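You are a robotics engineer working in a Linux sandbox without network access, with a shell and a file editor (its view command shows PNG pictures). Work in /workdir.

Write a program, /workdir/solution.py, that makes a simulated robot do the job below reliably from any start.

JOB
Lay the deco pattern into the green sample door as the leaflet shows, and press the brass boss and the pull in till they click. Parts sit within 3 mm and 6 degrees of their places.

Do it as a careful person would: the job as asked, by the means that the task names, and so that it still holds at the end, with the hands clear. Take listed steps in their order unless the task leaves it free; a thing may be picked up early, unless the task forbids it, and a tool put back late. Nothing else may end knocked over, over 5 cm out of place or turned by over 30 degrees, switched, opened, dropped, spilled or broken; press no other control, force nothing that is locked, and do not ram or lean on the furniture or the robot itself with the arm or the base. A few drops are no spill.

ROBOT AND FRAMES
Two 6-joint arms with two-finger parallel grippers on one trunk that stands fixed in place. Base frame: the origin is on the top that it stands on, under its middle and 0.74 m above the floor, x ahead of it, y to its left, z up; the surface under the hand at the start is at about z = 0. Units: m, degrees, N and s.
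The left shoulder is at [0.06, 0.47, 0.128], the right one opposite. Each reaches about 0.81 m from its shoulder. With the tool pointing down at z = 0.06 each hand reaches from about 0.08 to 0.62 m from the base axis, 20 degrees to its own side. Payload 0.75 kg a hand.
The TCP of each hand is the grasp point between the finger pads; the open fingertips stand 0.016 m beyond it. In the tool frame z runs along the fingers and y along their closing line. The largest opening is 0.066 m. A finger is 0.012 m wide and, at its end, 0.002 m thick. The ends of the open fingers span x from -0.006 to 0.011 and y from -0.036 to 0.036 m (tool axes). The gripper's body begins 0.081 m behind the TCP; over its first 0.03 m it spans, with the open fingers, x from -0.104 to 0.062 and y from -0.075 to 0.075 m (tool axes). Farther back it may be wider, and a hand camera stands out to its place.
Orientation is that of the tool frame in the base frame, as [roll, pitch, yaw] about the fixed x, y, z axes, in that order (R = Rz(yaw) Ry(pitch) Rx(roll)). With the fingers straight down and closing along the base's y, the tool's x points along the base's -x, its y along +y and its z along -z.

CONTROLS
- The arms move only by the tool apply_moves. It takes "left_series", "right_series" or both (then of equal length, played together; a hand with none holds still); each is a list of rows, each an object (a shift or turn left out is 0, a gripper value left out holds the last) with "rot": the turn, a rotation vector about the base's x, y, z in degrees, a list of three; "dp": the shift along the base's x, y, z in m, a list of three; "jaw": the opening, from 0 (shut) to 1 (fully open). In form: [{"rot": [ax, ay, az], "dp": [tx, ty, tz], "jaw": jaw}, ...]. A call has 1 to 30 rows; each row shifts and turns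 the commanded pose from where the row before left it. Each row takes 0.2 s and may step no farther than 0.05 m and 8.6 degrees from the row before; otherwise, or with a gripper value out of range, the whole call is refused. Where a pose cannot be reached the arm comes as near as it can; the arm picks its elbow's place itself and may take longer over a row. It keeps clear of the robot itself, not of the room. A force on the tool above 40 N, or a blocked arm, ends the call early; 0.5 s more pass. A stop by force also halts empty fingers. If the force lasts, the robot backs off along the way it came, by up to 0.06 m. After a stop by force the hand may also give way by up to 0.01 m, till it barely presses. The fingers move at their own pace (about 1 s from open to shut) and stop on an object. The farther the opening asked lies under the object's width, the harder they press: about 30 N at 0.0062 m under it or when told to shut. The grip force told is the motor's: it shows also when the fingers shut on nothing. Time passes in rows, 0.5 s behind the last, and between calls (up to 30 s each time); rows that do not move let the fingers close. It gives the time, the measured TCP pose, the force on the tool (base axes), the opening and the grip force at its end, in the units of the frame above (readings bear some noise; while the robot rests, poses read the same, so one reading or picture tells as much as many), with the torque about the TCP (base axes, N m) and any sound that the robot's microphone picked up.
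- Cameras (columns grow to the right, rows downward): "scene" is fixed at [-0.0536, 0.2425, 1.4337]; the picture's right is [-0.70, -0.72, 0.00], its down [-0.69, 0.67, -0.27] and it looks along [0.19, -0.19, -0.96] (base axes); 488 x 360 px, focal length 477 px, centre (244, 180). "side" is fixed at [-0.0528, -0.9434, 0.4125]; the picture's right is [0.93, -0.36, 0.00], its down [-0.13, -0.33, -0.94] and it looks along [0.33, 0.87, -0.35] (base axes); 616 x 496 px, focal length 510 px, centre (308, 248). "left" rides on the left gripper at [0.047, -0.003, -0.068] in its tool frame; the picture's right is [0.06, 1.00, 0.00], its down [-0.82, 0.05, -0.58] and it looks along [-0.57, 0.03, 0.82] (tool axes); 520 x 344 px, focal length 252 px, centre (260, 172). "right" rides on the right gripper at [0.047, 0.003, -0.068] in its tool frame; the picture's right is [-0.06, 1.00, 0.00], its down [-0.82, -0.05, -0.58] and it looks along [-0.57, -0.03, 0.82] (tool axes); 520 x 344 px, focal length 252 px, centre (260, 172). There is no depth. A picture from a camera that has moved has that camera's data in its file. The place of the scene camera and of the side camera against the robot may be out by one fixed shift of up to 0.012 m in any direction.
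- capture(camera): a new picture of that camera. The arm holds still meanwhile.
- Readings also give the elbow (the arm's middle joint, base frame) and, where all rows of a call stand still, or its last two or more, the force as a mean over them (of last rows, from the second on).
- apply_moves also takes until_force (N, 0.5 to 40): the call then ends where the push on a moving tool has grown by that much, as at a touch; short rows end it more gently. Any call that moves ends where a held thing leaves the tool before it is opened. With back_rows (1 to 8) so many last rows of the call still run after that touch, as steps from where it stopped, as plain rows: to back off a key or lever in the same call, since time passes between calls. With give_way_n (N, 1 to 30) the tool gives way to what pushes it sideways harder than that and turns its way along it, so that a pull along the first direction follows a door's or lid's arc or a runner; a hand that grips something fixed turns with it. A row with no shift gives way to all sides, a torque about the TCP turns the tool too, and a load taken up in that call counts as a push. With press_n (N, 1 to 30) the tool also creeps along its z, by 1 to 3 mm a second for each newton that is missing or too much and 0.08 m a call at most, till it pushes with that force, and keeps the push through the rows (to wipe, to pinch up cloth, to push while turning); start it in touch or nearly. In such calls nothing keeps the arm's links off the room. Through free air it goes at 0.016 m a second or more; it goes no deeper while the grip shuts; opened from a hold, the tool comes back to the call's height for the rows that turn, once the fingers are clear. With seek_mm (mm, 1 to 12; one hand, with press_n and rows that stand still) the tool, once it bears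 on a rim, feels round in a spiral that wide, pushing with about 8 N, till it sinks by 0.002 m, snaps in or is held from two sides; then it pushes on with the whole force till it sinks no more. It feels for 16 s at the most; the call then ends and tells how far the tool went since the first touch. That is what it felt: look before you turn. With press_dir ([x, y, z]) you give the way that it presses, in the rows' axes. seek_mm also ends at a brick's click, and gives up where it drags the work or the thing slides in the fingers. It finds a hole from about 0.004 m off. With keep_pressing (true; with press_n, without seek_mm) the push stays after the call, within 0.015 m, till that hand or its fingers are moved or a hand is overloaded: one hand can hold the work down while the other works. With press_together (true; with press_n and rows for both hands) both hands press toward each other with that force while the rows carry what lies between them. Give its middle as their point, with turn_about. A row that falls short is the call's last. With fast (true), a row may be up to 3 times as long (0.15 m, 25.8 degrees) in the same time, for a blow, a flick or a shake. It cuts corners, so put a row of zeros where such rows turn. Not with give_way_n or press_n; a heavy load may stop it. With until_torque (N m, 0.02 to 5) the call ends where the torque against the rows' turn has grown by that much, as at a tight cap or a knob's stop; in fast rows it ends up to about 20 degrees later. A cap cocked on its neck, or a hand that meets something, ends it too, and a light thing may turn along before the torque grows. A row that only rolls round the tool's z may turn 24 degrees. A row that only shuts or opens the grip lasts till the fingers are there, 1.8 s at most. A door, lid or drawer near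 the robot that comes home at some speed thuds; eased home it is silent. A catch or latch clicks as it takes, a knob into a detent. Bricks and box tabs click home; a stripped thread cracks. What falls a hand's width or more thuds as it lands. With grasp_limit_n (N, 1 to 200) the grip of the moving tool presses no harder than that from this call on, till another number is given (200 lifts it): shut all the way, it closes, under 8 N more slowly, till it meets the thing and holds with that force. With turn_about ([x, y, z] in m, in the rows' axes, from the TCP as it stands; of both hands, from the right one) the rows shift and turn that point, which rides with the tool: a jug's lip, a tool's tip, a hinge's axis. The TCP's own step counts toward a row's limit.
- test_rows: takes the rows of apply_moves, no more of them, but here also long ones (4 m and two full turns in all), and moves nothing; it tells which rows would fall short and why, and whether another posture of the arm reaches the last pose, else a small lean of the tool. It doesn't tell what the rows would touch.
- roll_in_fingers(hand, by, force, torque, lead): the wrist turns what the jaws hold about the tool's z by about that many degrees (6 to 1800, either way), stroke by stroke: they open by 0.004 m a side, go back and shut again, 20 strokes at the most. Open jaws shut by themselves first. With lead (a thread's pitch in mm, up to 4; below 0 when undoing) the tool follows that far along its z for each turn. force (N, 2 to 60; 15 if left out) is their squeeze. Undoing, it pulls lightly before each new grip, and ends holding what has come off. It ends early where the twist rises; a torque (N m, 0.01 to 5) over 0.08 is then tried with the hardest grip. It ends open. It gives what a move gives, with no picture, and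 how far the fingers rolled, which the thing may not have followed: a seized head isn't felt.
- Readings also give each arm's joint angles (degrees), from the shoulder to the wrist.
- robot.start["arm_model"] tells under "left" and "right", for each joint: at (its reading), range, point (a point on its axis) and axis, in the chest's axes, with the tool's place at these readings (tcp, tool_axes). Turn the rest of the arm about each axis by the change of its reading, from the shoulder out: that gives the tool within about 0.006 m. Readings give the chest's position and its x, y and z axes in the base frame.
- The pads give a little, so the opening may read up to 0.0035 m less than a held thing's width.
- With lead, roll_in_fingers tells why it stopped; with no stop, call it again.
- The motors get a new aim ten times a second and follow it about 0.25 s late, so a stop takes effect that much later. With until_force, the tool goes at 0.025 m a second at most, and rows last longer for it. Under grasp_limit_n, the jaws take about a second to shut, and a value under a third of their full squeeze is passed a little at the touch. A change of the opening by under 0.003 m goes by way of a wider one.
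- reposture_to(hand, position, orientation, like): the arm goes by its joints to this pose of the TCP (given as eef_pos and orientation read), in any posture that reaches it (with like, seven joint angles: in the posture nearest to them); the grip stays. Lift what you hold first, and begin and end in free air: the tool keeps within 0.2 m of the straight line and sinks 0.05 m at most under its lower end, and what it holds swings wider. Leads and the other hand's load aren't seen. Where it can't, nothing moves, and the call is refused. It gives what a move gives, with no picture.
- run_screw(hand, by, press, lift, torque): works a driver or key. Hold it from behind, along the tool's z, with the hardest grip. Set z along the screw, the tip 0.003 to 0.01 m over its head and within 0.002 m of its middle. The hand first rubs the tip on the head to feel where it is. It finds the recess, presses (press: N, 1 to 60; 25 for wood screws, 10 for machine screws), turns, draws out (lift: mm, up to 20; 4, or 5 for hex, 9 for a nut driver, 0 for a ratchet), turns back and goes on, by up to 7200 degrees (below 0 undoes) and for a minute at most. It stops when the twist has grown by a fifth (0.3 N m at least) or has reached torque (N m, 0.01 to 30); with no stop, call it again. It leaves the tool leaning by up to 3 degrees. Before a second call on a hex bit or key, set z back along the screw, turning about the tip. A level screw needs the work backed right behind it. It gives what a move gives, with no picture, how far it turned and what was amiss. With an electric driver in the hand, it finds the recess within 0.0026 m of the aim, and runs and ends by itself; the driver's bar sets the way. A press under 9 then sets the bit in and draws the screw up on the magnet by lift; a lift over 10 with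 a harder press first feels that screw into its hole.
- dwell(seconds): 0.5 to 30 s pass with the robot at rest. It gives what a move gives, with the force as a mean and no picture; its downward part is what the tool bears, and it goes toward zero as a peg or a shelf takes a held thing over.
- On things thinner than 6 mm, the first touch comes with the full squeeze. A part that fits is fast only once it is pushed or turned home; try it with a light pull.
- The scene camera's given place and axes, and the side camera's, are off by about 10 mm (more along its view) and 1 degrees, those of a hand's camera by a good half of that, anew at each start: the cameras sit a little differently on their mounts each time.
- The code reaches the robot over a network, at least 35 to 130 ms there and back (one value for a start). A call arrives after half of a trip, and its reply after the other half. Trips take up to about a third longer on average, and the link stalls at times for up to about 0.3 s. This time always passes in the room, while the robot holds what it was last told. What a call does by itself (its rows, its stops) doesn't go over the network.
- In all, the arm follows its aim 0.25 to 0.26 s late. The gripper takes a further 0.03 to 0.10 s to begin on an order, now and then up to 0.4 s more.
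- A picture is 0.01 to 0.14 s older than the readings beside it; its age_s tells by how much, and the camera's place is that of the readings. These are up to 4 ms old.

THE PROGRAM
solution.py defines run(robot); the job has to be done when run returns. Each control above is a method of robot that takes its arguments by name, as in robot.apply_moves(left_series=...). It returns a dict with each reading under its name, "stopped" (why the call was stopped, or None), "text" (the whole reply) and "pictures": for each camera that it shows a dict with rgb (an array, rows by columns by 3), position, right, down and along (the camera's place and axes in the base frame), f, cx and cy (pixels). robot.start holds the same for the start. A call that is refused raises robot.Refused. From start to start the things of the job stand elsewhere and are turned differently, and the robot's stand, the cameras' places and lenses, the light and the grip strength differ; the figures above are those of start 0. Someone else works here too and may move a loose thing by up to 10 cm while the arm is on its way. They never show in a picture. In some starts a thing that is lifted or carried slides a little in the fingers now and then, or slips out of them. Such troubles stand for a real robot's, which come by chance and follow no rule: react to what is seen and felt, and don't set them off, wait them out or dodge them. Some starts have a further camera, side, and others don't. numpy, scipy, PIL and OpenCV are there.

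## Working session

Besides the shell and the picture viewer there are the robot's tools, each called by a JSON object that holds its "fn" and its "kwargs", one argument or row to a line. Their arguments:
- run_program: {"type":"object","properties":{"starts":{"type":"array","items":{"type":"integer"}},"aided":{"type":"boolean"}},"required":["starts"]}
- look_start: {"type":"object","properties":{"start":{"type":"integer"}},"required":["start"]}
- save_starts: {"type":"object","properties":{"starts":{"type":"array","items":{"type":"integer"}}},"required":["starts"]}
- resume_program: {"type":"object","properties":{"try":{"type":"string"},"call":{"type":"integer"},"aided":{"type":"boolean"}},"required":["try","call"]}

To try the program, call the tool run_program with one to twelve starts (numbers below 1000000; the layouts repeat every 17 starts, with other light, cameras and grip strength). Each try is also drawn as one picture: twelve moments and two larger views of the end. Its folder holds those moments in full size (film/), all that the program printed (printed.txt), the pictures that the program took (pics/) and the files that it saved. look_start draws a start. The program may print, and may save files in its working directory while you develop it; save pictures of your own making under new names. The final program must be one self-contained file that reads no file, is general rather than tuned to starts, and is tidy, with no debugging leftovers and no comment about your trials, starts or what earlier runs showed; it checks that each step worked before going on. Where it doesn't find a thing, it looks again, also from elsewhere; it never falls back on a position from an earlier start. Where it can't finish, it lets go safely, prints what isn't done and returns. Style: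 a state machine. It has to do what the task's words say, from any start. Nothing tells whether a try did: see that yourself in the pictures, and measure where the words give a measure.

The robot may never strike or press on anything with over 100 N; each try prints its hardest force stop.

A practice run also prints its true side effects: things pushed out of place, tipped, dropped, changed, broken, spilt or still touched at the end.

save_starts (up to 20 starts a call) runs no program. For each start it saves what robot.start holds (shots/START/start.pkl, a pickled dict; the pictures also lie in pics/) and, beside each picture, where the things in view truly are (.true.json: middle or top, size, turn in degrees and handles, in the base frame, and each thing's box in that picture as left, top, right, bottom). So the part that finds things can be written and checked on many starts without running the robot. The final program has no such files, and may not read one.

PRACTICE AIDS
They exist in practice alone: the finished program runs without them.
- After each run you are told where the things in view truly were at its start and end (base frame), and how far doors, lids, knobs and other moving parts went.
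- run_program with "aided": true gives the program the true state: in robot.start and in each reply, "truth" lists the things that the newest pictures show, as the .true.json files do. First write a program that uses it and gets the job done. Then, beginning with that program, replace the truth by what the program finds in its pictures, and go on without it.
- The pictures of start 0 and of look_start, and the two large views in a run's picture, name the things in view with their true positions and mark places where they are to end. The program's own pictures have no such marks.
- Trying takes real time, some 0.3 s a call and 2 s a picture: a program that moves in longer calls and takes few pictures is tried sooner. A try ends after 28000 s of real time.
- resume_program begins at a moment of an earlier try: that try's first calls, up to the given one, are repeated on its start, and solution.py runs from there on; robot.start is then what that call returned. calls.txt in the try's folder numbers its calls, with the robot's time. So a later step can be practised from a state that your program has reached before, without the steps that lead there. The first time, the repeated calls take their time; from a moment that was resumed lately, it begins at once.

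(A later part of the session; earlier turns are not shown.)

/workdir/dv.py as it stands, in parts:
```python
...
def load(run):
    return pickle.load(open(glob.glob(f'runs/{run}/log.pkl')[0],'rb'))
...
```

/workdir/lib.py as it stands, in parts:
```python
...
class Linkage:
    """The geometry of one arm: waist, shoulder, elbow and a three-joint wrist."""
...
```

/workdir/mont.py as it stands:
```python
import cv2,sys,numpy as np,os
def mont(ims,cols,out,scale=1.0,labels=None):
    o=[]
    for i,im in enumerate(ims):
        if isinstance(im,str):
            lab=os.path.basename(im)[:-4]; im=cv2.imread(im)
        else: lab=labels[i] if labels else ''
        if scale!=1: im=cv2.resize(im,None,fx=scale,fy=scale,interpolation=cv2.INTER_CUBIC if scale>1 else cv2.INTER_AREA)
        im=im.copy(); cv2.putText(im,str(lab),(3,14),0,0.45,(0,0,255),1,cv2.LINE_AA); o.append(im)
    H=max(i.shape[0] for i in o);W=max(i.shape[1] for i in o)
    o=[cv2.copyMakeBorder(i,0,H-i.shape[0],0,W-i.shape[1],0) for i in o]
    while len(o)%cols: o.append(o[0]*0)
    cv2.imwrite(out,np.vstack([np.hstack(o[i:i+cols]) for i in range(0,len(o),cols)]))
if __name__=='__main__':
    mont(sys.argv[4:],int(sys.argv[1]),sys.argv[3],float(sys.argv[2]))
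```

```bash
cd /workdir && cat src/50_hand.py src/55_room.py dev/harness.py build.sh mk.sh
```

```text
# ---------------------------------------------------------------------------- hands

class Stopped(Exception):
    """A call of the robot ended early."""


def stride(start, end):
    """The turn (base axes) and the shift from one pose to another."""
    return np.r_[rot_vector(end[:3, :3] @ start[:3, :3].T), end[:3, 3] - start[:3, 3]]


def rows_along(poses):
    strides = [stride(start, end) for start, end in zip(poses, poses[1:])]
    return [{"rot": (step[:3] / DEG).tolist(), "dp": step[3:].tolist()} for step in strides]


def rest(rows):
    return [{"dp": [0.0, 0.0, 0.0]} for _ in range(rows)]


class Hand:
    """One arm with its gripper and camera. Its poses are true ones, in the common frame."""

    def __init__(self, robot, side):
        self.robot, self.side = robot, side
        self.sign = 1 if side == "left" else -1
        self.linkage = Linkage(robot.start, side)
        self.clicked = False
        self.note(robot.start)
        picture = robot.start["pictures"][side]
        self.given_mount = inv(self.reading) @ camera_pose(picture)
        self.calibration = Calibration(self.linkage, self.find_mount(picture))
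        self.base = np.eye(4)  # where this arm's own base frame lies in the common one

    def note(self, reply):
        turn = Rotation.from_euler("xyz", reply[f"{self.side}_orientation"], degrees=True)
        self.reading = pose(turn.as_matrix(), reply[f"{self.side}_eef_pos"])
        self.opening = reply[f"{self.side}_grip_width"]
        self.fell_short = any("out of reach" in key for key in reply)
        for sound in re.findall("snap|click|pop", str(reply.get("heard"))):
            self.clicked = sound != "pop"

    def find_mount(self, picture):
        """The camera's pose on the tool, from where the fingers show in its picture."""
        given = self.given_mount
        fit = fit_model(View(picture, given), finger_marks(self.opening), np.eye(4),
                        spread(0.6, [5, 4, 7]), pivot=shift(*given[:3, 3]))
        return inv(fit.frame) @ given

    @property
    def tool(self):
        return self.base @ self.calibration.true_tool(self.reading)

    def look(self):
        picture = self.robot.capture(camera=self.side)["pictures"][self.side]
        self.reading = camera_pose(picture) @ inv(self.given_mount)
        tool = self.tool
        view = View(picture, tool @ self.calibration.mount())
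        view.mask_fingers(tool, self.opening)
        return view

    def posture(self, waist, radius, height, lean=0, roll=0):
        """A pose from degrees and metres, mirrored for the right arm, leaning as the wrist allows."""
        tools = np.array([self.linkage.from_polar(
            [self.sign * waist * DEG, radius, height, self.sign * roll * DEG, 0, (lean - less) * DEG])
            for less in range(0, 30, 3)])
        return self.base @ tools[np.isinf(self.linkage.strain(tools, 1)).argmin()]

    def bearing(self, point):
        """The waist angle (as for a posture) and the distance of a point."""
        x, y, _ = point - self.linkage.shoulder
        return self.sign * np.arctan2(y, x) / DEG, np.hypot(x, y)

    def drawn_in(self, tool, radius=np.inf):
        return self.base @ self.linkage.drawn_in(inv(self.base) @ tool, radius)

    def path(self, goals, step=35 * MM):
        """Readings that lead through these poses, swinging about the waist between them."""
        poses = [self.reading]
        for goal in goals:
            start = self.linkage.polar(poses[-1])
            end = self.linkage.polar(self.calibration.reading_for(inv(self.base) @ goal))
            for count in range(1, 200):
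                leg = [self.linkage.from_polar(polar) for polar in np.linspace(start, end, count + 1)]
                strides = np.array([stride(a, b) for a, b in zip(leg, leg[1:])])
                if norm(strides[:, :3]).max() < 8.4 * DEG and norm(strides[:, 3:]).max() < step:
                    break
            poses += leg[1:]
        return poses

    def reaches(self, *goals):
        """Whether the robot itself finds this way clear of its body and within its limits."""
        poses = self.path([self.drawn_in(goal) for goal in goals])
        poses = poses[:1] + poses[:0:-(1 + len(poses) // 30)][::-1]
        reply = self.robot.test_rows(**{f"{self.side}_series": rows_along(poses)})
        return f"{self.side} hand would fall short" not in reply

    def play(self, rows, **options):
        for first in range(0, len(rows), 30):
            reply = self.robot.apply_moves(**{f"{self.side}_series": rows[first:first + 30]}, **options)
            self.note(reply)
            if reply["stopped"]:
                raise Stopped(reply["stopped"])

    def move(self, *goals, opening=None, step=35 * MM):
        rows = rows_along(self.path([self.drawn_in(goal) for goal in goals], step)) + rest(2)
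        if opening is not None:
            rows[0]["jaw"] = min(opening / WIDEST, 1.0)
        self.play(rows)

    def turn_joints(self, *stages):
        """Turn the joints through these angles, each set counted from where they are now."""
        poses = [self.reading]
        for start, end in zip((np.zeros(6), *stages), stages):
            count = 1 + int(abs(end - start).sum() / (3 * DEG))
            poses += [self.linkage.turned(self.reading, angles)
                      for angles in np.linspace(start, end, count + 1)[1:]]
        self.play(rows_along(poses) + rest(2))

    def grip(self, opening):
        self.play([{"jaw": min(opening / WIDEST, 1.0)}])


# ------------------------------------------------------------------------- planning

BODY = np.array(list(product(np.linspace(-0.104, 0.062, 4), np.linspace(-0.075, 0.075, 4),
                             (-0.081, -0.14))) + [(0.06, 0, -0.05)])  # of the gripper, with its camera
SPARE = 20 * MM  # how much wider than a part the fingers open to take it


def finger_points(opening):
    return np.array([(x, side * (opening / 2 + thick), z) for side in (1, -1) for xs, thick, z in (
        ((-3 * MM, 7 * MM), 2 * MM, 16 * MM), ((-7 * MM, 9 * MM), 6 * MM, 6 * MM),
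        ((-14 * MM, 13 * MM), 14 * MM, -14 * MM)) for x in xs])


def at_poses(frames, points):
    """The points as they lie at each of many poses."""
    return np.swapaxes(frames[..., :3, :3] @ points.T, -1, -2) + frames[..., None, :3, 3]


class Room:
    """What is known of the things on the table."""

    def __init__(self, hands):
        self.shoulders = [hand.linkage.shoulder for hand in hands]
        self.door = self.leaflet = None
        self.seated = {}  # {pocket: its part's pose in the door's frame}
        self.sightings = []

    def loose(self):
        """The parts believed to lie about, the surest first."""
        def support(part):
            return sum(other.merit for other in self.sightings
                       if other.kind is part.kind and overlap(part, other))

        ranked = apart(sorted(self.sightings, key=lambda part: (-support(part), -part.merit)))
        wanted = Counter(pocket.kind for pocket in POCKETS if pocket not in self.seated)
        parts = []
        for part in ranked:
            if wanted[part.kind] > 0:
                wanted[part.kind] -= 1
                parts.append(part)
        return parts

    def inlaid(self):
        return [Part(pocket.kind, self.door @ frame) for pocket, frame in self.seated.items()]

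    def forget(self, part):
        self.sightings = [other for other in self.sightings if not overlap(part, other)]

    def fixture_gap(self, points):
        """How far points are from the robot's own feet and from the leaflet."""
        z = points[..., 2]
        gaps = [norm(points[..., :2]) - np.where(z < 0.05, 0.055, 0.03)]
        for shoulder in self.shoulders:
            radius = norm(points[..., :2] - shoulder[:2])
            gaps += [np.maximum(radius - wide, z - high)
                     for wide, high in ((0.1, 0.045), (0.07, 0.085), (0.04, 0.15))]
        if self.leaflet is not None:
            x, y, _ = np.moveaxis(apply(inv(self.leaflet), points), -1, 0)
            gaps.append(np.max([z * np.sin(LEAFLET_LEAN) - x * np.cos(LEAFLET_LEAN),
                                abs(y) - LEAFLET_WIDTH / 2, z - LEAFLET_HEIGHT], axis=0))
        return np.min(gaps, axis=0)

    def gap(self, points, parts=()):
        """How far points are from the fixtures, the door and these parts."""
        gap = self.fixture_gap(points)
        solids = [(DOOR_SLAB, DOOR_TOP, self.door)]
        solids += [(part.kind, part.kind.height, part.frame) for part in parts]
        for solid, height, frame in solids:
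            local = apply(inv(frame), points)
            gap = np.minimum(gap, np.maximum(solid.distance(local), local[..., 2] - height))
        return gap

    def is_open_table(self, points):
        level = points * [1, 1, 0]
        return (self.gap(level) > 0) & (points[..., 0] > -0.1) & (abs(points[..., 1]) < 0.72)

    def hand_gap(self, tools, opening, parts=()):
        body = at_poses(tools, BODY)
        body_gap = np.minimum(self.gap(body, parts), body[..., 2]).min(-1) - 8 * MM
        return np.minimum(body_gap, self.gap(at_poses(tools, finger_points(opening)), parts).min(-1))

    def costs(self, hand, kind, tools, parts, easy_reach):
        """How bad it is for a hand to be at each of these poses, open for a part."""
        costs = hand.linkage.strain(inv(hand.base) @ tools, easy_reach)
        possible = np.isfinite(costs)
        gaps = self.hand_gap(tools[possible], kind.width + SPARE, parts)
        costs[possible] += np.where(gaps > 1 * MM, (np.maximum(12 * MM - gaps, 0) / (6 * MM)) ** 2, np.inf)
        return costs


# A way to move a part. `fetch` and `hold` are the tool's poses in the part's frame, before and
# after the fingers shut. Without a pocket, the goal is a place on the table.
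Plan = namedtuple("Plan", "cost part hand fetch hold goal pocket")
FETCH_REACH, FINE_REACH = 0.555, 0.525  # up to where the arm is steady enough for either
RELAY_COST = 4.0


class Planner:
    """Chooses the part, the hand and the hold."""

    def __init__(self, hands, room):
        self.hands, self.room = hands, room
        self.failed = []  # plans that didn't work
        self.barred = []  # plans that the robot can't reach

    def fetches(self, hand, part, others):
        """For each hold, the best pose to fetch the part in, and its cost."""
        kind, tools = part.kind, part.frame @ part.kind.fetches
        costs = self.room.costs(hand, kind, tools, others + self.room.inlaid(), FETCH_REACH)
        costs += (SWAYS / (8 * DEG)) ** 2
        for plans, penalty, likeness in ((self.failed, 3, 0.2), (self.barred, 30, 0.08)):
            for plan in plans:
                if plan.hand is hand and overlap(plan.part, part):
                    costs += penalty * (abs(tools - plan.part.frame @ plan.fetch).max((2, 3)) < likeness)
        return kind.fetches[np.arange(len(costs)), costs.argmin(1)], costs.min(1) + kind.hold_costs

    def seats(self, hand, pocket):
        """The ways in which a part fits a pocket, and their costs in each hold."""
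        kind = pocket.kind
        seats = self.room.door @ pocket.seat @ kind.symmetries
        return seats, self.room.costs(hand, kind, seats[:, None] @ kind.holds, (), FINE_REACH)

    def direct(self, part, pocket, others):
        """The best way to take a part and put it into a pocket without letting go."""
        plans = []
        for hand in self.hands:
            fetches, fetch_costs = self.fetches(hand, part, others)
            seats, costs = self.seats(hand, pocket)
            seat, hold = np.unravel_index((costs + fetch_costs).argmin(), costs.shape)
            plans.append(Plan(costs[seat, hold] + fetch_costs[hold], part, hand, fetches[hold],
                              part.kind.holds[hold], seats[seat], pocket))
        return min(plans, key=lambda plan: plan.cost)

    def relay(self, part, pocket, others):
        """The best way to set a part down on the table where it can be taken in a better hold."""
        kind, room = part.kind, self.room
        spots = np.array(list(product(np.arange(0.1, 0.56, 0.04), np.arange(-0.48, 0.5, 0.04), [0])))
        around = spots[:, None] + np.insert(circle(kind.radius, 12), 2, 0, axis=1)
        spots = spots[(room.gap(around, others).min(1) > 15 * MM) & (room.gap(spots, others) > 30 * MM)]
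        frames = np.array([flat_pose(x, y, yaw * DEG)
                           for (x, y, _), yaw in product(spots, range(0, 360, 30))])
        there = [room.costs(hand, kind, frames[:, None] @ kind.holds, (), FETCH_REACH)
                 for hand in self.hands]
        onward = np.min([(costs + kind.hold_costs + self.seats(hand, pocket)[1].min(0)).min(1)
                         for hand, costs in zip(self.hands, there)], axis=0)
        onward += RELAY_COST + norm(frames[:, :2, 3] - part.frame[:2, 3])
        plans = []
        for hand, costs in zip(self.hands, there):
            fetches, fetch_costs = self.fetches(hand, part, others)
            total = fetch_costs + costs + onward[:, None]
            spot, hold = np.unravel_index(total.argmin(), total.shape)
            plans.append(Plan(total[spot, hold], part, hand, fetches[hold], kind.holds[hold],
                              frames[spot], None))
        return min(plans, key=lambda plan: plan.cost)

    def best(self, pockets, loose):
        """Share out the parts among these pockets, and plan the easiest move."""
        parts = [part for part in loose if part.kind is pockets[0].kind]
        others = [[other for other in loose if other is not part] for part in parts]
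        plans = [[self.direct(part, pocket, rest) for pocket in pockets]
                 for part, rest in zip(parts, others)]
        costs = np.array([[min(plan.cost, 20) + norm(plan.goal[:2, 3] - plan.part.frame[:2, 3])
                           for plan in line] for line in plans])
        part, pocket = min(zip(*linear_sum_assignment(costs)), key=lambda pair: costs[pair])
        plan = plans[part][pocket]
        if plan.cost > RELAY_COST + 4:
            plan = min(plan, self.relay(parts[part], pockets[pocket], others[part]),
                       key=lambda plan: plan.cost)
        return plan


# ---- dev harness
import pickle, os, time, traceback
np.set_printoptions(suppress=True, linewidth=220, precision=2)
def tw(T): return (to_twist(T) / spread(1, 1)).round(2)
START = int(os.getcwd().split('start')[-1]) if 'start' in os.getcwd() else -1
class Logged:
    def __init__(s, robot):
        s.r = robot; s.start = robot.start; s.Refused = robot.Refused; s.log = []; s.out = open('notes.txt', 'w'); s.truth = robot.start.get('truth'); s.state = ''; s.clock = 0; s.npic = 0; s.last = robot.start
    def __getattr__(s, name):
        def call(**kw):
            r = getattr(s.r, name)(**kw)
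            s.log.append(dict(name=name, kw=kw, state=s.state, r={k: v for k, v in r.items() if k not in ('pictures', 'text')}))
            if name == 'capture':
                s.truth = r.get('truth'); s.npic += 1
                s.log[-1].update(n=s.npic, pic={k: v for k, v in r['pictures'][kw['camera']].items() if k != 'rgb'})
            elif 'clock' in r: s.clock = r['clock']; s.last = r
            extra = [l for l in r['text'].split('\n') if not l.startswith(('left_', 'right_', 'chest', 'clock', 'left joints', 'right joints', 'stops so far'))]
            if name == 'test_rows':
                if any('fall short' in k for k in r): s.say('   ?', len(s.log), r['text'][:30], r['text'][r['text'].find('('):][:70])
                return r
            if name != 'capture' and (extra or r.get('stopped')): s.say('   !', len(s.log), r.get('stopped'), extra)
            return r
        return call
    def say(s, *a): print(*a, file=s.out, flush=True)
def wrap_method(cls, name, after):
    f = getattr(cls, name)
    def g(self, *a, **k):
        r = f(self, *a, **k); after(self, r, *a); return r
    g.__name__ = name; setattr(cls, name, g)
def true_of(R, kind, frame):
    c = apply(frame, np.r_[(kind.outline.max(0) + kind.outline.min(0)) / 2, 0])
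    m = sorted([t for t in R.truth or [] if t['name'] == kind.name], key=lambda t: norm(t['centre'][:2] - c[:2]))
    return (np.array(m[0]['centre']) * 1000, m[0]['yaw'], m[0].get('tilt')) if m else None
def run(robot):
    global fit_model, fit_closely, print
    R = Logged(robot); fits = []; fm = fit_model; pr = print
    def logged_print(*a, **k):
        if 'file' in k: return pr(*a, **k)
        R.say('>>', *a)
        if not a[0].endswith('is in.'): pr(*a)
    print = logged_print
    def logged_fit(*a, **k):
        f = fm(*a, **k); fits.append(f); del fits[:-20]; return f
    fit_model = logged_fit
    fc = fit_closely; close = []
    def logged_close(*a, **k):
        f = fc(*a, **k); close[:] = [f]; return f
    fit_closely = logged_close
    job = Job(R)
    def on_look(h, v):
        p = job.plan
        R.log[-1].update(frame=v.frame, tool=h.tool, opening=h.opening, held=job.held, door=job.door, roomdoor=job.room.door, seated={q.name: f for q, f in job.room.seated.items()},
                         plan=p and dict(kind=p.part.kind.name, frame=p.part.frame, hold=p.hold, fetch=p.fetch, goal=p.goal, pocket=p.pocket and p.pocket.name))
    wrap_method(Hand, 'look', on_look)
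    def on_both(j, frame, *a):
        k = j.plan.part.kind; h = j.plan.hand
        a, off, drop, lever = j.correction(frame); rel = inv(j.seat) @ turned_like(k, frame, j.seat); t = true_of(R, k, frame)
        R.say('  p%d' % R.npic, 'rel', tw(rel), 'off %.2f drop %.1f top %.1f' % (off / MM, drop * lever / MM, misfit(k, frame, j.seat)[1] / MM), 'held', tw(j.plan.hold @ j.held).round(1), 'q', [round(f.quality, 2) for f in (fits[-3 - len(k.slides)], close[0], fits[-1])], fits[-1].count, 'tz', t and t[0][2])
    wrap_method(Job, 'see_both', on_both)
    wrap_method(Job, 'rub', lambda j, r, *a: R.say('  wiggled'))
    wrap_method(Job, 'see_loose', lambda j, r, *a: R.say('  p%d' % R.npic, 'loose q %.2f' % close[0].quality, 'tool-aim', tw(inv(j.plan.part.frame @ j.plan.fetch) @ j.plan.hand.tool), 'z %.1f' % (j.plan.part.frame[2, 3] / MM)))
    def on_release(j, r):
        k = j.plan.part.kind; f = close[0]
        R.say('  p%d' % R.npic, 'after', tw(inv(j.seat) @ turned_like(k, f.frame, j.seat)), np.array(misfit(k, f.frame, j.seat)) / MM, [round(f.quality, 2) for f in (fits[-2 - len(k.slides)], f)], 'clicked', j.plan.hand.clicked, true_of(R, k, f.frame))
    wrap_method(Job, 'release', on_release)
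    def on_survey(j, r):
        R.say('  door', j.room.door[:2, 3] / MM, yaw_of(j.room.door) / DEG, 'leaflet', None if j.room.leaflet is None else (j.room.leaflet[:2, 3] / MM, round(yaw_of(j.room.leaflet) / DEG)), [len(h.calibration.sightings) for h in j.hands], [tw(h.base) for h in j.hands])
        R.say('  loose', [(p.kind.name.split()[-2], *(p.frame[:2, 3] / MM).round().astype(int).tolist(), round(float(p.merit), 2)) for p in j.room.loose()])
    wrap_method(Job, 'survey', on_survey)
    def on_choose(j, r):
        p = j.plan
        if r.__name__ == 'approach': R.say('=====', p.hand.side, p.part.kind.name, '->', p.pocket and p.pocket.name, 'cost %.1f' % p.cost, 'at', (p.part.frame[:3, 3] / MM).round(), 'lean %.0f' % (tilt_of(p.hold) / DEG * np.sign(p.hold[2, 0])), 'sway %.0f' % (norm(rot_vector((inv(p.fetch) @ p.hold)[:3, :3])) / DEG), 'polar', p.hand.linkage.polar(p.goal @ p.hold)[:4])
    wrap_method(Job, 'choose', on_choose)
    def on_around(j, r):
        R.say('  p%d' % R.npic, 'TRUTH', [(t['centre'], t['yaw'], t.get('tilt'), t.get('foot_top_z')) for t in R.truth or [] if t['name'] == j.plan.part.kind.name and norm(t['centre'][:2] - j.plan.part.frame[:2, 3]) < .13], j.plan.part.frame[:3, 3] / MM)
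    wrap_method(Job, 'look_around', on_around)
    for name in STATES:
        def make(f, name):
            def g(self):
                R.state = name; R.say('[%s] call %d t=%.0f cpu=%.0f' % (name, len(R.log), R.clock, time.process_time()))
                if name == 'choose': pickle.dump(R.log, open('log.pkl', 'wb'))
                return f(self)
            g.__name__ = name; return g
        setattr(Job, name, make(getattr(Job, name), name))
    try: job.run()
    except Exception: R.say(traceback.format_exc()); raise
    finally: pickle.dump(R.log, open('log.pkl', 'wb'))
STATES = 'find_door calibrate survey choose approach look_around grasp shut carry insert press release put_back set_down recover inspect finish'.split()
#!/bin/bash
cd /workdir; cat src/[1-8]*.py > lib.py
#!/bin/bash
cd /workdir; ./build.sh; cat lib.py dev/harness.py $@ > solution.py; python -c "import solution"
```

```bash
cd /workdir && cat src/60_job.py
```

```text
# -------------------------------------------------------------------------- the job

# Postures: waist angle, wrist radius and height, lean, roll.
PARKED = (25, 0.22, 0.33)
SURVEY = ([(waist, 0.28, 0.24, 35) for waist in (25, -2, -29, -56, -83, -110)]
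          + [(-95, 0.3, 0.33, 15)] + [(waist, 0.36, 0.33, 15) for waist in (-78, -56, -34, -12, 10)])
TRAVEL_HEIGHT = 75 * MM  # of the fingertips
ENTRY = 3 * MM  # how far above its seat a part is as it enters the pocket
HOVER = 9 * MM  # how far above that it waits while it is aimed
EMPTY = 1.2 * MM  # fingers that shut farther than this hold nothing

# Joint angles from the waist to the tool. Each joint stops short of its command by its friction,
# so for fine moves all of them back off first and arrive from the same side.
SHOULDER = np.array([0, 1.0, 0, 0, 0, 0])  # lowers the hand
BACK_OFF = np.array([0.6, -2.5, -1.0, 1.0, 1.0, 1.5]) * DEG
LAG = np.array([0.2, 0, -0.2, 0, 0.25, 0.2]) * DEG
WIGGLE = np.array([0.5, 0, 0.35, 0, 0.7, 1.0]) * DEG


def door_views(waist, distance):
    """Postures for seeing a door at this bearing, as unlike each other as may be."""
    far = min(distance, 0.53)
    return [(waist + 3, far - 0.1, 0.2, 15), (waist - 12, far - 0.07, 0.2, 0, -60),
            (waist + 8, far, 0.17, 0, -140), (waist + 3, far - 0.02, 0.16, 0, 100),
            (waist + 15, 0.26, 0.35, 15), (waist - 8, 0.26, 0.35, 15), (waist - 25, 0.26, 0.35, 15)]


def locate_door(view, near, seated):
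    """The door's pose from a view that is known only roughly, or None."""
    yaws = yaw_of(near) + np.arange(-12, 13, 2) * DEG
    guess = guess_door(view, near[:2, 3] - 0.3, near[:2, 3] + 0.3, yaws)
    if guess is None:
        return None
    fit = fit_model(view, door_marks(apply(inv(guess), view.eye), seated), guess,
                    spread([2.5, 2.5, 2], [8, 8, 12]))
    return fit.frame if fit.quality > 0.72 and fit.count > 200 else None


def turned_like(kind, frame, wanted):
    """Of the poses in which a part looks the same, the one nearest to `wanted`."""
    turn = yaw_of(inv(frame) @ wanted)
    if kind.turns:
        turn = round(turn * kind.turns / (2 * np.pi)) * 2 * np.pi / kind.turns
    return frame @ flat_pose(0, 0, turn)


def misfit(kind, frame, seat):
    """How far the worst corner of a part lies beside its seat, and above it."""
    corners = np.insert(kind.outline, 2, 0, axis=1)
    offsets = apply(inv(seat) @ turned_like(kind, frame, seat), corners) - corners
    return norm(offsets[:, :2]).max(), offsets[:, 2].max()


def is_seated(kind, frame, seat):
    beside, above = misfit(kind, frame, seat)
    return beside < 3.5 * MM and above < 2.4 * MM


class Job:
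    """The state machine. Each state is a method that returns the next one."""

    def __init__(self, robot):
        self.robot = robot
        self.hands = [Hand(robot, side) for side in ("left", "right")]
        self.room = Room(self.hands)
        self.planner = Planner(self.hands, self.room)
        self.door_guesses = self.guess_doors()
        self.active = None  # the hand that is out of its parking place
        self.plan = None
        self.held = None  # the pose in the tool frame of the part in the hand
        self.door = None  # the door as the active hand has last seen it
        self.counts = Counter()

    def run(self):
        state = self.find_door
        while state:
            try:
                state = state()
            except (Stopped, self.robot.Refused) as trouble:
                print(f"A move was cut short: {trouble}")
                state = self.recover

    def again(self, what, limit):
        """Count one more attempt at something, and tell whether it is within the limit."""
        self.counts[what] += 1
        return self.counts[what] <= limit

    # ---- moving about

    def use(self, hand):
        if self.active not in (None, hand):
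            self.travel(self.active, self.active.posture(*PARKED), WIDEST)
        self.active = hand

    def routes(self, hand, goal):
        """Ways to a pose, over the parts and round the pole and the leaflet, the safest first."""
        def raised(tool, height, radius=np.inf):
            return hand.drawn_in(shift(z=max(height - apply(tool, TIP)[2], 0)) @ tool, radius)

        def risk(route):
            tools = np.array([hand.calibration.true_tool(reading) for reading in hand.path(route)])
            points = at_poses(hand.base @ tools, np.vstack([BODY, load]))
            crowding = np.maximum(25 * MM - self.room.fixture_gap(points).min(1), 0) / (5 * MM)
            return (crowding ** 2).sum() + 5 * np.isinf(hand.linkage.strain(tools, 1)).sum()

        swing = WIDEST / 2 if self.held is None else self.plan.part.kind.radius + 15 * MM
        load = np.insert(circle(swing, 8), 2, 0, axis=1) + TIP
        start, end = raised(hand.tool, TRAVEL_HEIGHT), raised(goal, TRAVEL_HEIGHT)
        routes = [[start, raised(start, height, radius), raised(end, height, radius), end, goal]
                  for height, radius in product((TRAVEL_HEIGHT, 2 * TRAVEL_HEIGHT), (np.inf, 0.42, 0.32))]
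        risks = [risk(route) + 3 * detour for detour, route in enumerate(routes)]
        return [routes[index] for index in np.argsort(risks) if risks[index] < min(risks) + 50]

    def travel(self, hand, goal, opening=None):
        if apply(hand.tool, TIP)[2] < TRAVEL_HEIGHT - 15 * MM:
            hand.move(shift(z=TRAVEL_HEIGHT - apply(hand.tool, TIP)[2]) @ hand.tool, step=20 * MM)
        routes = self.routes(hand, goal)
        hand.move(*next((route for route in routes if hand.reaches(*route)), routes[0]), opening=opening)

    def look_from(self, hand, posture):
        self.use(hand)
        self.travel(hand, hand.posture(*posture), WIDEST)
        return hand.look()

    def let_go(self, opening):
        """Open the fingers a little, draw them out along themselves, and open them wide."""
        self.held = None
        self.active.grip(opening)
        self.active.move(self.active.tool @ shift(z=-45 * MM), step=15 * MM)
        self.active.grip(WIDEST)

    # ---- seeing

    def guess_doors(self):
        """Rough places of the door: from the fixed cameras, and then from the hands'."""
        def views():
            for camera in ("scene", "side"):
                if camera in self.robot.start["pictures"]:
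                    picture = self.robot.capture(camera=camera)["pictures"][camera]
                    yield View(picture, camera_pose(picture))
            for hand, waist in product(self.hands, (-45, -70)):
                yield self.look_from(hand, (waist, 0.3, 0.35, 15))

        for view in views():
            door = guess_door(view, (0.05, -0.4), (0.6, 0.4), np.arange(-30, 31, 3) * DEG)
            if door is not None:
                yield door

    def see_door(self, view, doubt=1):
        """Bring the door's pose up to date from a close view; tells whether it was seen."""
        marks = door_marks(apply(inv(self.door), view.eye), self.room.seated)
        fit = fit_model(view, marks, self.door, doubt * spread(0.7, 2.5), shift(*self.active.tool[:3, 3]))
        if fit.quality > 0.5:
            self.door = fit.frame
        return fit.quality > 0.5

    def see_held(self, view, doubt=1):
        """Bring the held part's pose up to date, allowing for its having slid in the fingers."""
        kind, tool = self.plan.part.kind, self.active.tool
        guess, pivot = tool @ self.held, tool @ shift(*TIP)
        fit = fit_part(view, kind, guess, spread([0.4, 0.7, 0.4], [0.5, 0.5, 0.7]), pivot)
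        slid = fit_closely(view, kind, guess, spread([0.5, 6, 4], [5, 1, 4]), pivot)
        if slid.quality > fit.quality + 0.04 / doubt ** 2:
            fit = slid
        if fit.quality > 0.45:
            self.held = inv(tool) @ fit.frame
        return fit.quality > 0.45

    def see_both(self, doubt=1):
        """The held part's pose, with the door's brought up to date."""
        hand = self.active
        view = hand.look()
        if hand.opening < EMPTY or not self.see_held(view, doubt):
            raise Stopped("the part isn't where it was in the fingers")
        frame = hand.tool @ self.held
        if not self.see_door(view.without(self.plan.part.kind, frame), doubt):
            raise Stopped("the door isn't where it was")
        return frame

    def see_loose(self, view, sigma):
        """Bring the pose of the part to be fetched up to date; tells whether it was seen."""
        part = self.plan.part
        fit = fit_closely(view, part.kind, part.frame, sigma)
        if fit.quality > 0.55:
            frame = turned_like(part.kind, fit.frame, part.frame)
            self.plan = self.plan._replace(part=part._replace(frame=frame))
        return fit.quality > 0.55

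    @property
    def seat(self):
        return self.door @ inv(self.room.door) @ self.plan.goal

    # ---- fine moves

    def correction(self, frame):
        """For a held part: the joint angles that bring it to the pocket's mouth, how far off it
        would be if the shoulder alone lowered it, that angle, and the shoulder's lever."""
        hand, kind = self.plan.hand, self.plan.part.kind
        mouth = turned_like(kind, self.seat, frame) @ shift(z=ENTRY)
        tool = inv(hand.base) @ hand.tool
        slopes = np.transpose([
            to_twist(inv(tool @ self.held) @ hand.linkage.turned(tool, 1e-4 * axis) @ self.held) / 1e-4
            for axis in np.eye(6)])
        wanted = to_twist(inv(frame) @ mouth)
        weights = 1 / np.r_[1 * DEG, 1 * DEG, 0.2 * MM / kind.radius, 0.2 * MM, 0.2 * MM, 0.2 * MM]
        angles = np.linalg.lstsq(np.vstack([weights[:, None] * slopes, np.diag(1 - SHOULDER) / (2 * DEG)]),
                                 np.r_[weights * wanted, np.zeros(6)], rcond=None)[0]
        drop = wanted[5] / slopes[5, 1]
        left = wanted - drop * slopes[:, 1]
        return angles, norm(left[3:5]) + abs(left[2]) * kind.radius, drop, -slopes[5, 1]

    def creep(self, angles):
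        """Turn the joints by these angles, lifting first and arriving from the usual side."""
        self.active.turn_joints(SHOULDER * (min(angles[1], 0) + BACK_OFF[1]), angles + BACK_OFF,
                                angles + BACK_OFF, angles + BACK_OFF / 3, angles)

    def rub(self, angles):
        """Slide the part on the pocket's rim by these joint angles, and wiggle it there."""
        turns = np.linspace(0, 2.5, 21)[:, None] * 2 * np.pi * [1, 0, 1, 0, 1, 1.6]
        sizes = WIGGLE * np.interp(range(21), (0, 6, 12, 20), (0.4, 1, 1, 0.4))[:, None]
        circling = sizes * np.sin(turns + np.pi / 2 * np.array([0, 0, 1, 0, 1, 0]))
        self.active.turn_joints(*(angles + LAG + circling), angles + LAG)

    # ---- states: getting to know the room

    def find_door(self):
        for hand in self.hands:
            self.travel(hand, hand.posture(*PARKED), WIDEST)
        self.room.door = next(self.door_guesses, None)
        if self.room.door is None:
            print("The door wasn't found.")
            return self.finish
        return self.calibrate

    def calibrate(self):
        """Learn each arm's errors from views of the door, and agree on where the door is."""
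        doors = []
        for hand in self.hands:
            door = self.room.door
            hand.calibration.sightings.clear()
            for posture in door_views(*hand.bearing(door[:3, 3])):
                view = self.look_from(hand, posture)
                seen = locate_door(view, door, {})
                if seen is not None:
                    door = hand.calibration.learn(hand.reading, inv(view.frame) @ seen, door)
            if len(hand.calibration.sightings) < 3:
                return self.find_door
            doors.append(door)
        self.room.door = levelled(np.mean(doors, axis=0))
        for hand, door in zip(self.hands, doors):
            hand.base = self.room.door @ inv(door)
        return self.survey

    def survey(self):
        """Look over the whole table, each time from other angles."""
        offset = 8 * (self.counts["surveys"] % 3)
        self.counts["surveys"] += 1
        views = [self.look_from(hand, (waist + offset, *others))
                 for hand in self.hands[::-1] for waist, *others in SURVEY]
        if self.room.leaflet is None:
            self.room.leaflet = find_leaflet(views, self.room.door)
        self.room.sightings = [part for view in views
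                               for part in find_parts(view, self.room.is_open_table)]
        return self.choose

    # ---- states: one part after the other

    def choose(self):
        room = self.room
        for number, step in enumerate(STEPS):
            pockets = [pocket for pocket in step if pocket not in room.seated]
            if not pockets or not self.again(("plans", number), 30 + 5 * len(step)):
                continue
            loose = room.loose()
            known = sum(part.kind is step[0].kind for part in loose)
            if known < len(pockets) and self.again(("searches", number), 2):
                return self.survey
            if known:
                self.plan = self.planner.best(pockets, loose)
                if np.isfinite(self.plan.cost):
                    return self.approach
        return self.inspect

    def approach(self):
        """Look at the part from above; plan anew if it isn't where it was."""
        plan, room = self.plan, self.room
        hand, part = plan.hand, plan.part
        self.use(hand)
        fetch = part.frame @ plan.fetch
        above = fetch @ shift(10 * MM, 0, -80 * MM)
        if not any(hand.reaches(*route, shift(z=-4 * MM) @ fetch) for route in self.routes(hand, above)[:2]):
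            self.planner.barred.append(plan)
            return self.choose
        self.travel(hand, above, WIDEST)
        view = hand.look()
        found = find_parts(view, room.is_open_table)
        here = next((other for other in found if overlap(part, other)), None)
        if here:
            room.forget(part)
        room.sightings += found
        if here:
            frame = turned_like(part.kind, here.frame, part.frame)
            if here.kind is not part.kind or misfit(part.kind, frame, part.frame)[0] > 15 * MM:
                return self.choose
            self.plan = plan._replace(part=part._replace(frame=frame))
        return self.grasp if self.see_loose(view, spread([0.4, 0.4, 1.5], [2, 2, 3])) else self.look_around

    def look_around(self):
        """The part isn't where it was thought to be: look for it round about."""
        hand, part = self.plan.hand, self.plan.part
        print(f"Looking for the {part.kind.name}.")
        self.room.forget(part)
        waist, distance = hand.bearing(part.frame[:3, 3])
        for turn, lean in ((0, 20), (18, 25), (-18, 25)):
            view = self.look_from(hand, (waist + turn, np.clip(distance - 0.03, 0.18, 0.48), 0.28, lean))
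            self.room.sightings += find_parts(view, self.room.is_open_table)
        return self.choose

    def grasp(self):
        """Go down round the part, check that it lies between the fingers, and shut them."""
        hand, kind, fetch = self.plan.hand, self.plan.part.kind, self.plan.fetch
        bias = np.zeros(3)
        for attempt in range(3):
            if attempt:
                hand.move(hand.tool @ shift(z=-70 * MM), step=20 * MM)
            for back, step in ((30 * MM, 35 * MM), (0, 15 * MM)):
                hand.move(shift(*-bias) @ self.plan.part.frame @ fetch @ shift(z=-back),
                          opening=kind.width + SPARE, step=step)
                if not self.see_loose(hand.look(), spread([0.5, 0.5, 1.5], [2, 2, 1.5])):
                    return self.look_around
            aim = self.plan.part.frame @ fetch
            miss = apply(hand.tool, TIP) - apply(aim, TIP)
            if norm(miss[:2]) < 4.5 * MM and abs(miss[2]) < 3 * MM:
                return self.shut
            if hand.fell_short:
                break
            bias += 0.6 * miss
        self.planner.failed.append(self.plan)
        hand.move(hand.tool @ shift(z=-45 * MM), step=15 * MM)
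        return self.choose

    def shut(self):
        plan, hand, kind = self.plan, self.plan.hand, self.plan.part.kind
        slack = to_twist(inv(plan.part.frame @ plan.fetch) @ hand.tool) * [0, 1, 0, 1, 0, 1]
        hand.grip(0)
        if not 0.3 * kind.width < hand.opening < kind.width + 4 * MM:
            self.planner.failed.append(plan)
            self.let_go(kind.width + SPARE)
            return self.look_around
        self.held = inv(plan.hold @ from_twist(slack))
        self.counts["grasps"] += 1
        self.room.forget(plan.part)
        return self.carry

    def carry(self):
        hand = self.plan.hand
        self.travel(hand, shift(z=35 * MM) @ self.plan.goal @ inv(self.held))
        self.door, hand.clicked = self.room.door, False
        return self.insert if self.plan.pocket else self.set_down

    def insert(self):
        """Aim the part from just above its pocket, and lower it by the shoulder alone."""
        hand, kind = self.plan.hand, self.plan.part.kind
        frame = self.see_both(doubt=2)
        for _ in range(6):
            for aiming in range(7):
                angles, off, drop, lever = self.correction(frame)
                ready = aiming and off < (0.5 + 0.3 * aiming) * MM and 3 * MM < drop * lever < 2 * HOVER
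                if ready:
                    break
                gain = 1 if off > 3 * MM or drop * lever > 2 * HOVER else 0.6
                self.creep(gain * (angles - SHOULDER * HOVER / lever))
                frame = self.see_both()
            if not ready:
                continue
            lowering = SHOULDER * (drop + (ENTRY + 3 * MM) / lever)
            hand.turn_joints(lowering / 2, lowering)
            frame = self.see_both()
            for _ in range(2):
                if not self.is_home(frame) and misfit(kind, frame, self.seat)[0] < 4.5 * MM:
                    self.rub(self.correction(frame)[0])
                    frame = self.see_both()
            if self.is_home(frame):
                return self.press if kind.clicks else self.release
            self.creep(-lowering)
            frame = self.see_both()
        self.planner.failed.append(self.plan)
        return self.put_back

    def is_home(self, frame):
        kind = self.plan.part.kind
        return kind.clicks and self.plan.hand.clicked or is_seated(kind, frame, self.seat)

    def press(self):
        """Press the part home; if the fingers slide down it, take it higher up."""
        hand = self.plan.hand
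        for force in (10, 16, 20, 24):
            if not hand.clicked and force > 16:
                hand.grip(hand.opening + 8 * MM)
                hand.move(shift(z=25 * MM) @ hand.tool, step=10 * MM)
                hand.move(shift(z=2 * MM) @ self.seat @ self.plan.hold, step=10 * MM)
                hand.grip(0)
            if not hand.clicked:
                hand.play(rest(8), press_n=force, press_dir=[0, 0, -1])
        return self.release

    def release(self):
        """Let go, and check from above that the part lies in its pocket."""
        hand, kind, pocket = self.plan.hand, self.plan.part.kind, self.plan.pocket
        self.room.seated[pocket] = pocket.seat
        self.let_go(hand.opening + 12 * MM)
        del self.room.seated[pocket]
        for look in range(2):
            if look:
                hand.move(hand.tool @ shift(12 * MM, 0, -10 * MM))
            view = hand.look()
            self.see_door(view.without(kind, self.seat))
            fit = fit_closely(view, kind, self.seat, spread(1.5, [1.5, 1.5, 2.5]))
            if hand.clicked if kind.clicks else fit.quality > 0.5 and is_seated(kind, fit.frame, self.seat):
                self.room.seated[pocket] = pocket.seat @ shift(z=-0.5 * MM)
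                print(f"The {pocket.name} is in.")
                return self.choose
        print(f"The {pocket.name} isn't in yet.")
        self.room.sightings.append(Part(kind, fit.frame))
        return self.choose

    def put_back(self):
        self.plan = self.plan._replace(goal=levelled(self.plan.part.frame), pocket=None)
        return self.carry

    def set_down(self):
        hand, kind, goal = self.plan.hand, self.plan.part.kind, self.plan.goal
        self.see_held(hand.look(), doubt=2)
        hand.move(shift(z=20 * MM) @ goal @ inv(self.held))
        hand.move(shift(z=-2 * MM) @ goal @ inv(self.held), step=10 * MM)
        self.room.sightings.append(Part(kind, goal))
        self.let_go(kind.width + SPARE)
        return self.choose

    def recover(self):
        hand = self.active
        if not self.again("stops", 25):
            return self.finish if self.again("endings", 2) else None
        if self.held is None:
            return self.choose if self.counts["surveys"] else self.find_door
        hand.play(rest(2))
        if hand.opening > EMPTY:
            return self.carry if self.again(("carries", self.counts["grasps"]), 3) else self.put_back
        print(f"The {self.plan.part.kind.name} has slipped out.")
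        self.plan = self.plan._replace(part=Part(self.plan.part.kind, levelled(hand.tool @ self.held)))
        self.held = None
        return self.look_around

    # ---- states: the end

    def inspect(self):
        return self.finish

    def finish(self):
        self.use(None)
        missing = [pocket.name for pocket in POCKETS if pocket not in self.room.seated]
        print("Not done: " + ", ".join(missing) if missing else "The pattern is complete.")


def run(robot):
    Job(robot).run()
```

```bash
cd /workdir && ls . dev runs | head -120 && cat rp.py summ.py && ls runs/011_start7 && grep -n "slipped\|left the tool" -r runs/011_start*/notes.txt | cut -c1-250
```

```text
.:
build.sh
cal0.pkl
cals.pkl
dev
door0.pkl
dv.py
fake.py
finger0.pkl
fitdoor.py
fitfinger.py
lib.py
mk.sh
mont.py
o.txt
pics
rp.py
runs
shots
solution.py
src
start0
summ.py
t1.py
t10.py
t11.py
t12.py
t13.py
t14.py
t15.py
t16.py
t17.py
t18.py
t19.py
t2.py
t20.py
t21.py
t22.py
t23.py
t24.py
t25.py
t26.py
t27.py
t28.py
t29.py
t3.py
t30.py
t31.py
t32.py
t4.py
t5.py
t6.py
t7.py
t8.py
t9.py
v

dev:
exp1.py
exp2.py
harness.py
log.py
probe_body.py

runs:
002_start16
003_start0
005_start1
005_start11
005_start4
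005_start6
006_start0
006_start4
006_start6
007_start0
007_start4
007_start6
008_start4
009_start0
009_start3
010_start0
010_start1
011_start1
011_start2
011_start4
011_start5
011_start6
011_start7
011_start8
011_start9
import os;os.environ['OMP_NUM_THREADS']='1'
from dv import *
from lib import *
np.set_printoptions(precision=2,suppress=True,linewidth=170)
NAME={k.name:k for k in KINDS};PK={p.name:p for p in POCKETS}
def tw(T): return (to_twist(T)/spread(1,1)).round(2)
_c={}
def caps(run):
    if run not in _c:
        log=pickle.load(open(f'runs/{run}/log.pkl','rb'));_c[run]={l['n']:l for l in log if l['name']=='capture'}
        fs=sorted(f for f in glob.glob(f'runs/{run}/pics/*.png') if not os.path.basename(f).startswith('000_'))
        fs.sort(key=lambda f:int(os.path.basename(f).split('_')[0]))
        for n,f in enumerate(fs,1):
            if n in _c[run]:_c[run][n]['file']=f
    return _c[run]
def view(run,n):
    l=caps(run)[n];pic=dict(l['pic'],rgb=cv2.imread(l['file'])[...,::-1])
    v=View(pic,l.get('frame',camera_pose(pic)))
    if 'tool' in l:v.mask_fingers(l['tool'],l['opening'])
    return v,l
def crop(im,c,w,h,scale):
    x,y=int(c[0]*scale-w/2),int(c[1]*scale-h/2);x=min(max(x,0),im.shape[1]-w);y=min(max(y,0),im.shape[0]-h);return im[y:y+h,x:x+w]
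def part_marks(v,k,F): return k.seen_marks(apply(inv(F),v.eye)).moved(F)
import sys,re,glob
for d in sorted(sum([glob.glob(f'runs/{a}*') for a in sys.argv[1:] if not a.startswith('-')],[])):
    L=open(d+'/notes.txt').read().split('\n');print('#####',d,[l for l in L if l.startswith('[')][-1])
    o='';n=0
    for l in L:
        if l.startswith('====='):
            print(o);w=l.split();o=f"{w[1][0]} {l.split('->')[1].split('cost')[0].strip()[-22:]} c{w[w.index('cost')+1]} l{w[w.index('lean')+1]} s{w[w.index('sway')+1]} r{l.split('polar')[1].strip(' []').split()[1]}: "
        elif ' rel ' in l:
            top=float(l.split('top ')[1].split()[0]);off=float(l.split('off ')[1].split()[0]);tz=l.split('tz ')[1]
            o+=f'L({off:.1f},{top:.1f},{tz[:2]})' if top<6.5 else '.'
        elif 'wiggled' in l:o+='W'
        elif 'loose q' in l:o+='q'+l.split('loose q ')[1][2:4]+' '
        elif ' after ' in l:o+=' after'+re.sub(r'\s+',' ',l.split(']',1)[1]).replace('array','').replace('clicked ','')
        elif 'heard' in l:o+='<'+l.split('heard: ')[1].split("'")[0]+'>'
        elif l.startswith('>>') and not l.endswith('is in.'):o+=' |'+l[3:70]+'| '
        elif l.startswith('[') and l.split(']')[0][1:] in('survey','put_back','recover','set_down','give_up'):o+=l.split(' t=')[0]
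        elif 'out of reach' in l:o+='!'
        elif l.startswith('   ?'):o+='?'
        elif 'TRUTH' in l:o+=l
        elif 'none' in l or 'Error' in l:o+=l
    print(o)
calls.txt
film
film.png
log.pkl
notes.txt
pics
printed.txt
solution.py
runs/011_start5/notes.txt:223:   ! 458 stopped in row 14 (right hand): the held thing left the tool; the commanded pose is now the measured one ['stopped in row 14 (right hand): the held thing left the tool; the commanded pose is now the measured one
runs/011_start5/notes.txt:224:>> A move was cut short: stopped in row 14 (right hand): the held thing left the tool; the commanded pose is now the measured one
runs/011_start5/notes.txt:226:>> The short green arc has slipped out.
runs/011_start5/notes.txt:286:   ! 560 stopped in row 11 (right hand): the held thing left the tool; the commanded pose is now the measured one ['stopped in row 11 (right hand): the held thing left the tool; the commanded pose is now the measured one
runs/011_start5/notes.txt:287:>> A move was cut short: stopped in row 11 (right hand): the held thing left the tool; the commanded pose is now the measured one
runs/011_start5/notes.txt:289:>> The short green arc has slipped out.
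runs/011_start7/notes.txt:34:   ! 165 stopped in row 12 (right hand): the held thing left the tool; the commanded pose is now the measured one ['stopped in row 12 (right hand): the held thing left the tool; the commanded pose is now the measured one'
runs/011_start7/notes.txt:35:>> A move was cut short: stopped in row 12 (right hand): the held thing left the tool; the commanded pose is now the measured one
runs/011_start7/notes.txt:37:>> The gold half ring has slipped out.
```

```bash
cd /workdir && cat dv.py dev/exp2.py | head -120; sed -n 155,172p runs/011_start7/calls.txt | cut -c1-200; head -c 1500 runs/011_start7/pics/$(ls runs/011_start7/pics | grep true | sed -n 50p); python - <<'E'
import pickle,numpy as np
from lib import *
s=pickle.load(open('shots/0/start.pkl','rb'))
l=Linkage(s,'left');print(l.upper,l.fore,l.hand,l.shoulder, s['arm_model']['left']['range'])
log=pickle.load(open('runs/011_start7/log.pkl','rb'))
print([l for l in log if l['name']=='capture'][60]['r']['truth'][:3])
E
```

```text
import numpy as np,cv2,pickle,json
from scipy.spatial.transform import Rotation as Rot
from mont import mont
def camT(pic):
    T=np.eye(4); R=np.array([pic['right'],pic['down'],pic['along']]).T
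    u,_,vt=np.linalg.svd(R); T[:3,:3]=u@vt; T[:3,3]=pic['position']; return T
def proj(T,pic,P):
    q=(P-T[:3,3])@T[:3,:3]; return q[...,:2]/q[...,2:]*pic['f']+[pic['cx']-.5,pic['cy']-.5]
def rect(pic,T,x0,x1,y0,y1,z,res):
    xs=np.arange(x1,x0,-res);ys=np.arange(y1,y0,-res)
    X,Y=np.meshgrid(xs,ys,indexing='ij')
    uv=proj(T,pic,np.stack([X,Y,X*0+z],-1)).astype(np.float32)
    return cv2.remap(pic['rgb'],uv[...,0],uv[...,1],cv2.INTER_CUBIC)
import glob
def load(run):
    return pickle.load(open(glob.glob(f'runs/{run}/log.pkl')[0],'rb'))
def caps_of(log,tag,h=None):
    return [l for l in log if l['kind']=='cap' and l['tag'].startswith(tag) and (h is None or l['h']==h)]
def bgr(l): return np.ascontiguousarray(l['r']['pictures'][l['h']]['rgb'][...,::-1])
def toolT(r,h):
    T=np.eye(4);T[:3,:3]=Rot.from_euler('xyz',r[h+'_orientation'],degrees=True).as_matrix();T[:3,3]=r[h+'_eef_pos'];return T
def draw(view,marks,scale=1,im=None,col=(0,0,255)):
    if im is None: im=cv2.resize(view.image[...,::-1].astype(np.uint8),None,fx=scale,fy=scale,interpolation=cv2.INTER_CUBIC)
    uv=view.project(marks.points)
    for u in uv[view.shows(uv)]: cv2.circle(im,tuple(int(round(((a+.5)*scale-.5)*8)) for a in u),6,col,-1,cv2.LINE_AA,3)
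    return im

def run(robot):
    R = Logged(robot); r = robot.start
    def T(h): return pose(Rotation.from_euler('xyz', r[h + '_orientation'], degrees=True).as_matrix(), r[h + '_eef_pos'])
    def go(rows, **kw):
        nonlocal r
        r = R.apply_moves(left_series=rows, **kw); R.say(kw, r['left_eef_pos'], np.array(r['left_eef_pos']) * 1000, r['left_orientation'], r['left_contact_force'], r['left_grip_width'])
    go([{'dp': [0, 0, .012]}, {}, {}]); go([{'jaw': .7}]); go([{'dp': [0, 0, .02]}, {'dp': [0, 0, .01]}, {}, {}]); go([{'jaw': 0}])
    R.capture(camera='left'); R.say([t['centre'] for t in R.truth if 'boss' in t['name']])
    for n in (6, 14, 22, 30):
        go([{}] * 10, press_n=n)
    R.capture(camera='left'); R.say([t['centre'] for t in R.truth if 'boss' in t['name']])
    for i in range(6):
        go([{'dp': [0, 0, -.004]}, {}, {}])
        if r['stopped']: break
    go([{'dp': [0, 0, .04]}] * 3); R.capture(camera='left'); R.say([t['centre'] for t in R.truth if 'boss' in t['name']])
    st = pickle.load(open('/workdir/shots/4/start.pkl', 'rb'))
    K = {h: Linkage(st, h) for h in ('left', 'right')}
    goal = {'left': [-.3, .55, .15, 0, 0, .2], 'right': [.5, .40, .15, 0, 0, .2]}
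    rows = {}
    for h in K:
        P = [K[h].from_polar(p) for p in np.linspace(K[h].polar(T(h)), goal[h], 27)]; rows[h] = [row(stride(a, b)) for a, b in zip(P, P[1:])]
    def both(rows, tag):
        nonlocal r
        R.tag = tag; r = R.apply_moves(left_series=rows['left'], right_series=rows['right'])
    both(rows, 'goto')
    for i in range(8): both({h: [{}] * 4 for h in K}, 'still')
    for j in (1, 2, 0, 4):
        ax = {h: K[h].joints(T(h)) for h in K}; p = {h: T(h)[:3, 3] for h in K}
        for d in [.12] * 12 + [-.12] * 22 + [.12] * 12:
            rows = {}
            for h in K:
                o, a = ax[h][0][j], ax[h][1][j]; q = o + rot(a * d * DEG) @ (p[h] - o); rows[h] = [row(np.r_[a * d * DEG, q - p[h]])] + [{}] * 3; p[h] = q
            both(rows, f'j{j} {d}')
    R.save()
155 226.9 s test_rows
156 230.4 s apply_moves
157 230.5 s capture
158 232.8 s apply_moves
159 232.9 s capture
160 234.7 s apply_moves
161 234.8 s capture
162 236.0 s apply_moves
163 237.8 s apply_moves
164 238.0 s test_rows
165 240.8 s apply_moves
166 241.8 s apply_moves
167 241.9 s test_rows
168 246.5 s apply_moves
169 246.6 s capture
170 248.7 s test_rows
171 251.0 s apply_moves
172 251.1 s capture
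0.3059141873140244 0.3000016833286107 0.19972443516004745 [0.0599 0.4699 0.1281] [[-175.0, 175.0], [-104.0, 70.0], [0.0, 0.0], [2.0, 178.0], [-175.0, 175.0], [-105.0, 126.0], [-175.0, 175.0]]
[{'name': 'gold half ring', 'centre': [0.523, 0.183, 0.009], 'size': [0.103, 0.045, 0.017], 'yaw': -69.0, 'tilt': 0, 'foot_top_z': [0.0, 0.017]}, {'name': 'gold half ring', 'centre': [0.361, -0.418, 0.009], 'size': [0.103, 0.045, 0.017], 'yaw': 158.0, 'tilt': 180, 'foot_top_z': [0.0, 0.017]}, {'name': 'long teal arc', 'centre': [0.223, -0.565, 0.009], 'size': [0.117, 0.037, 0.017], 'yaw': 152.0, 'tilt': 0, 'foot_top_z': [0.0, 0.017]}]head: error reading 'runs/011_start7/pics/': Is a directory
```

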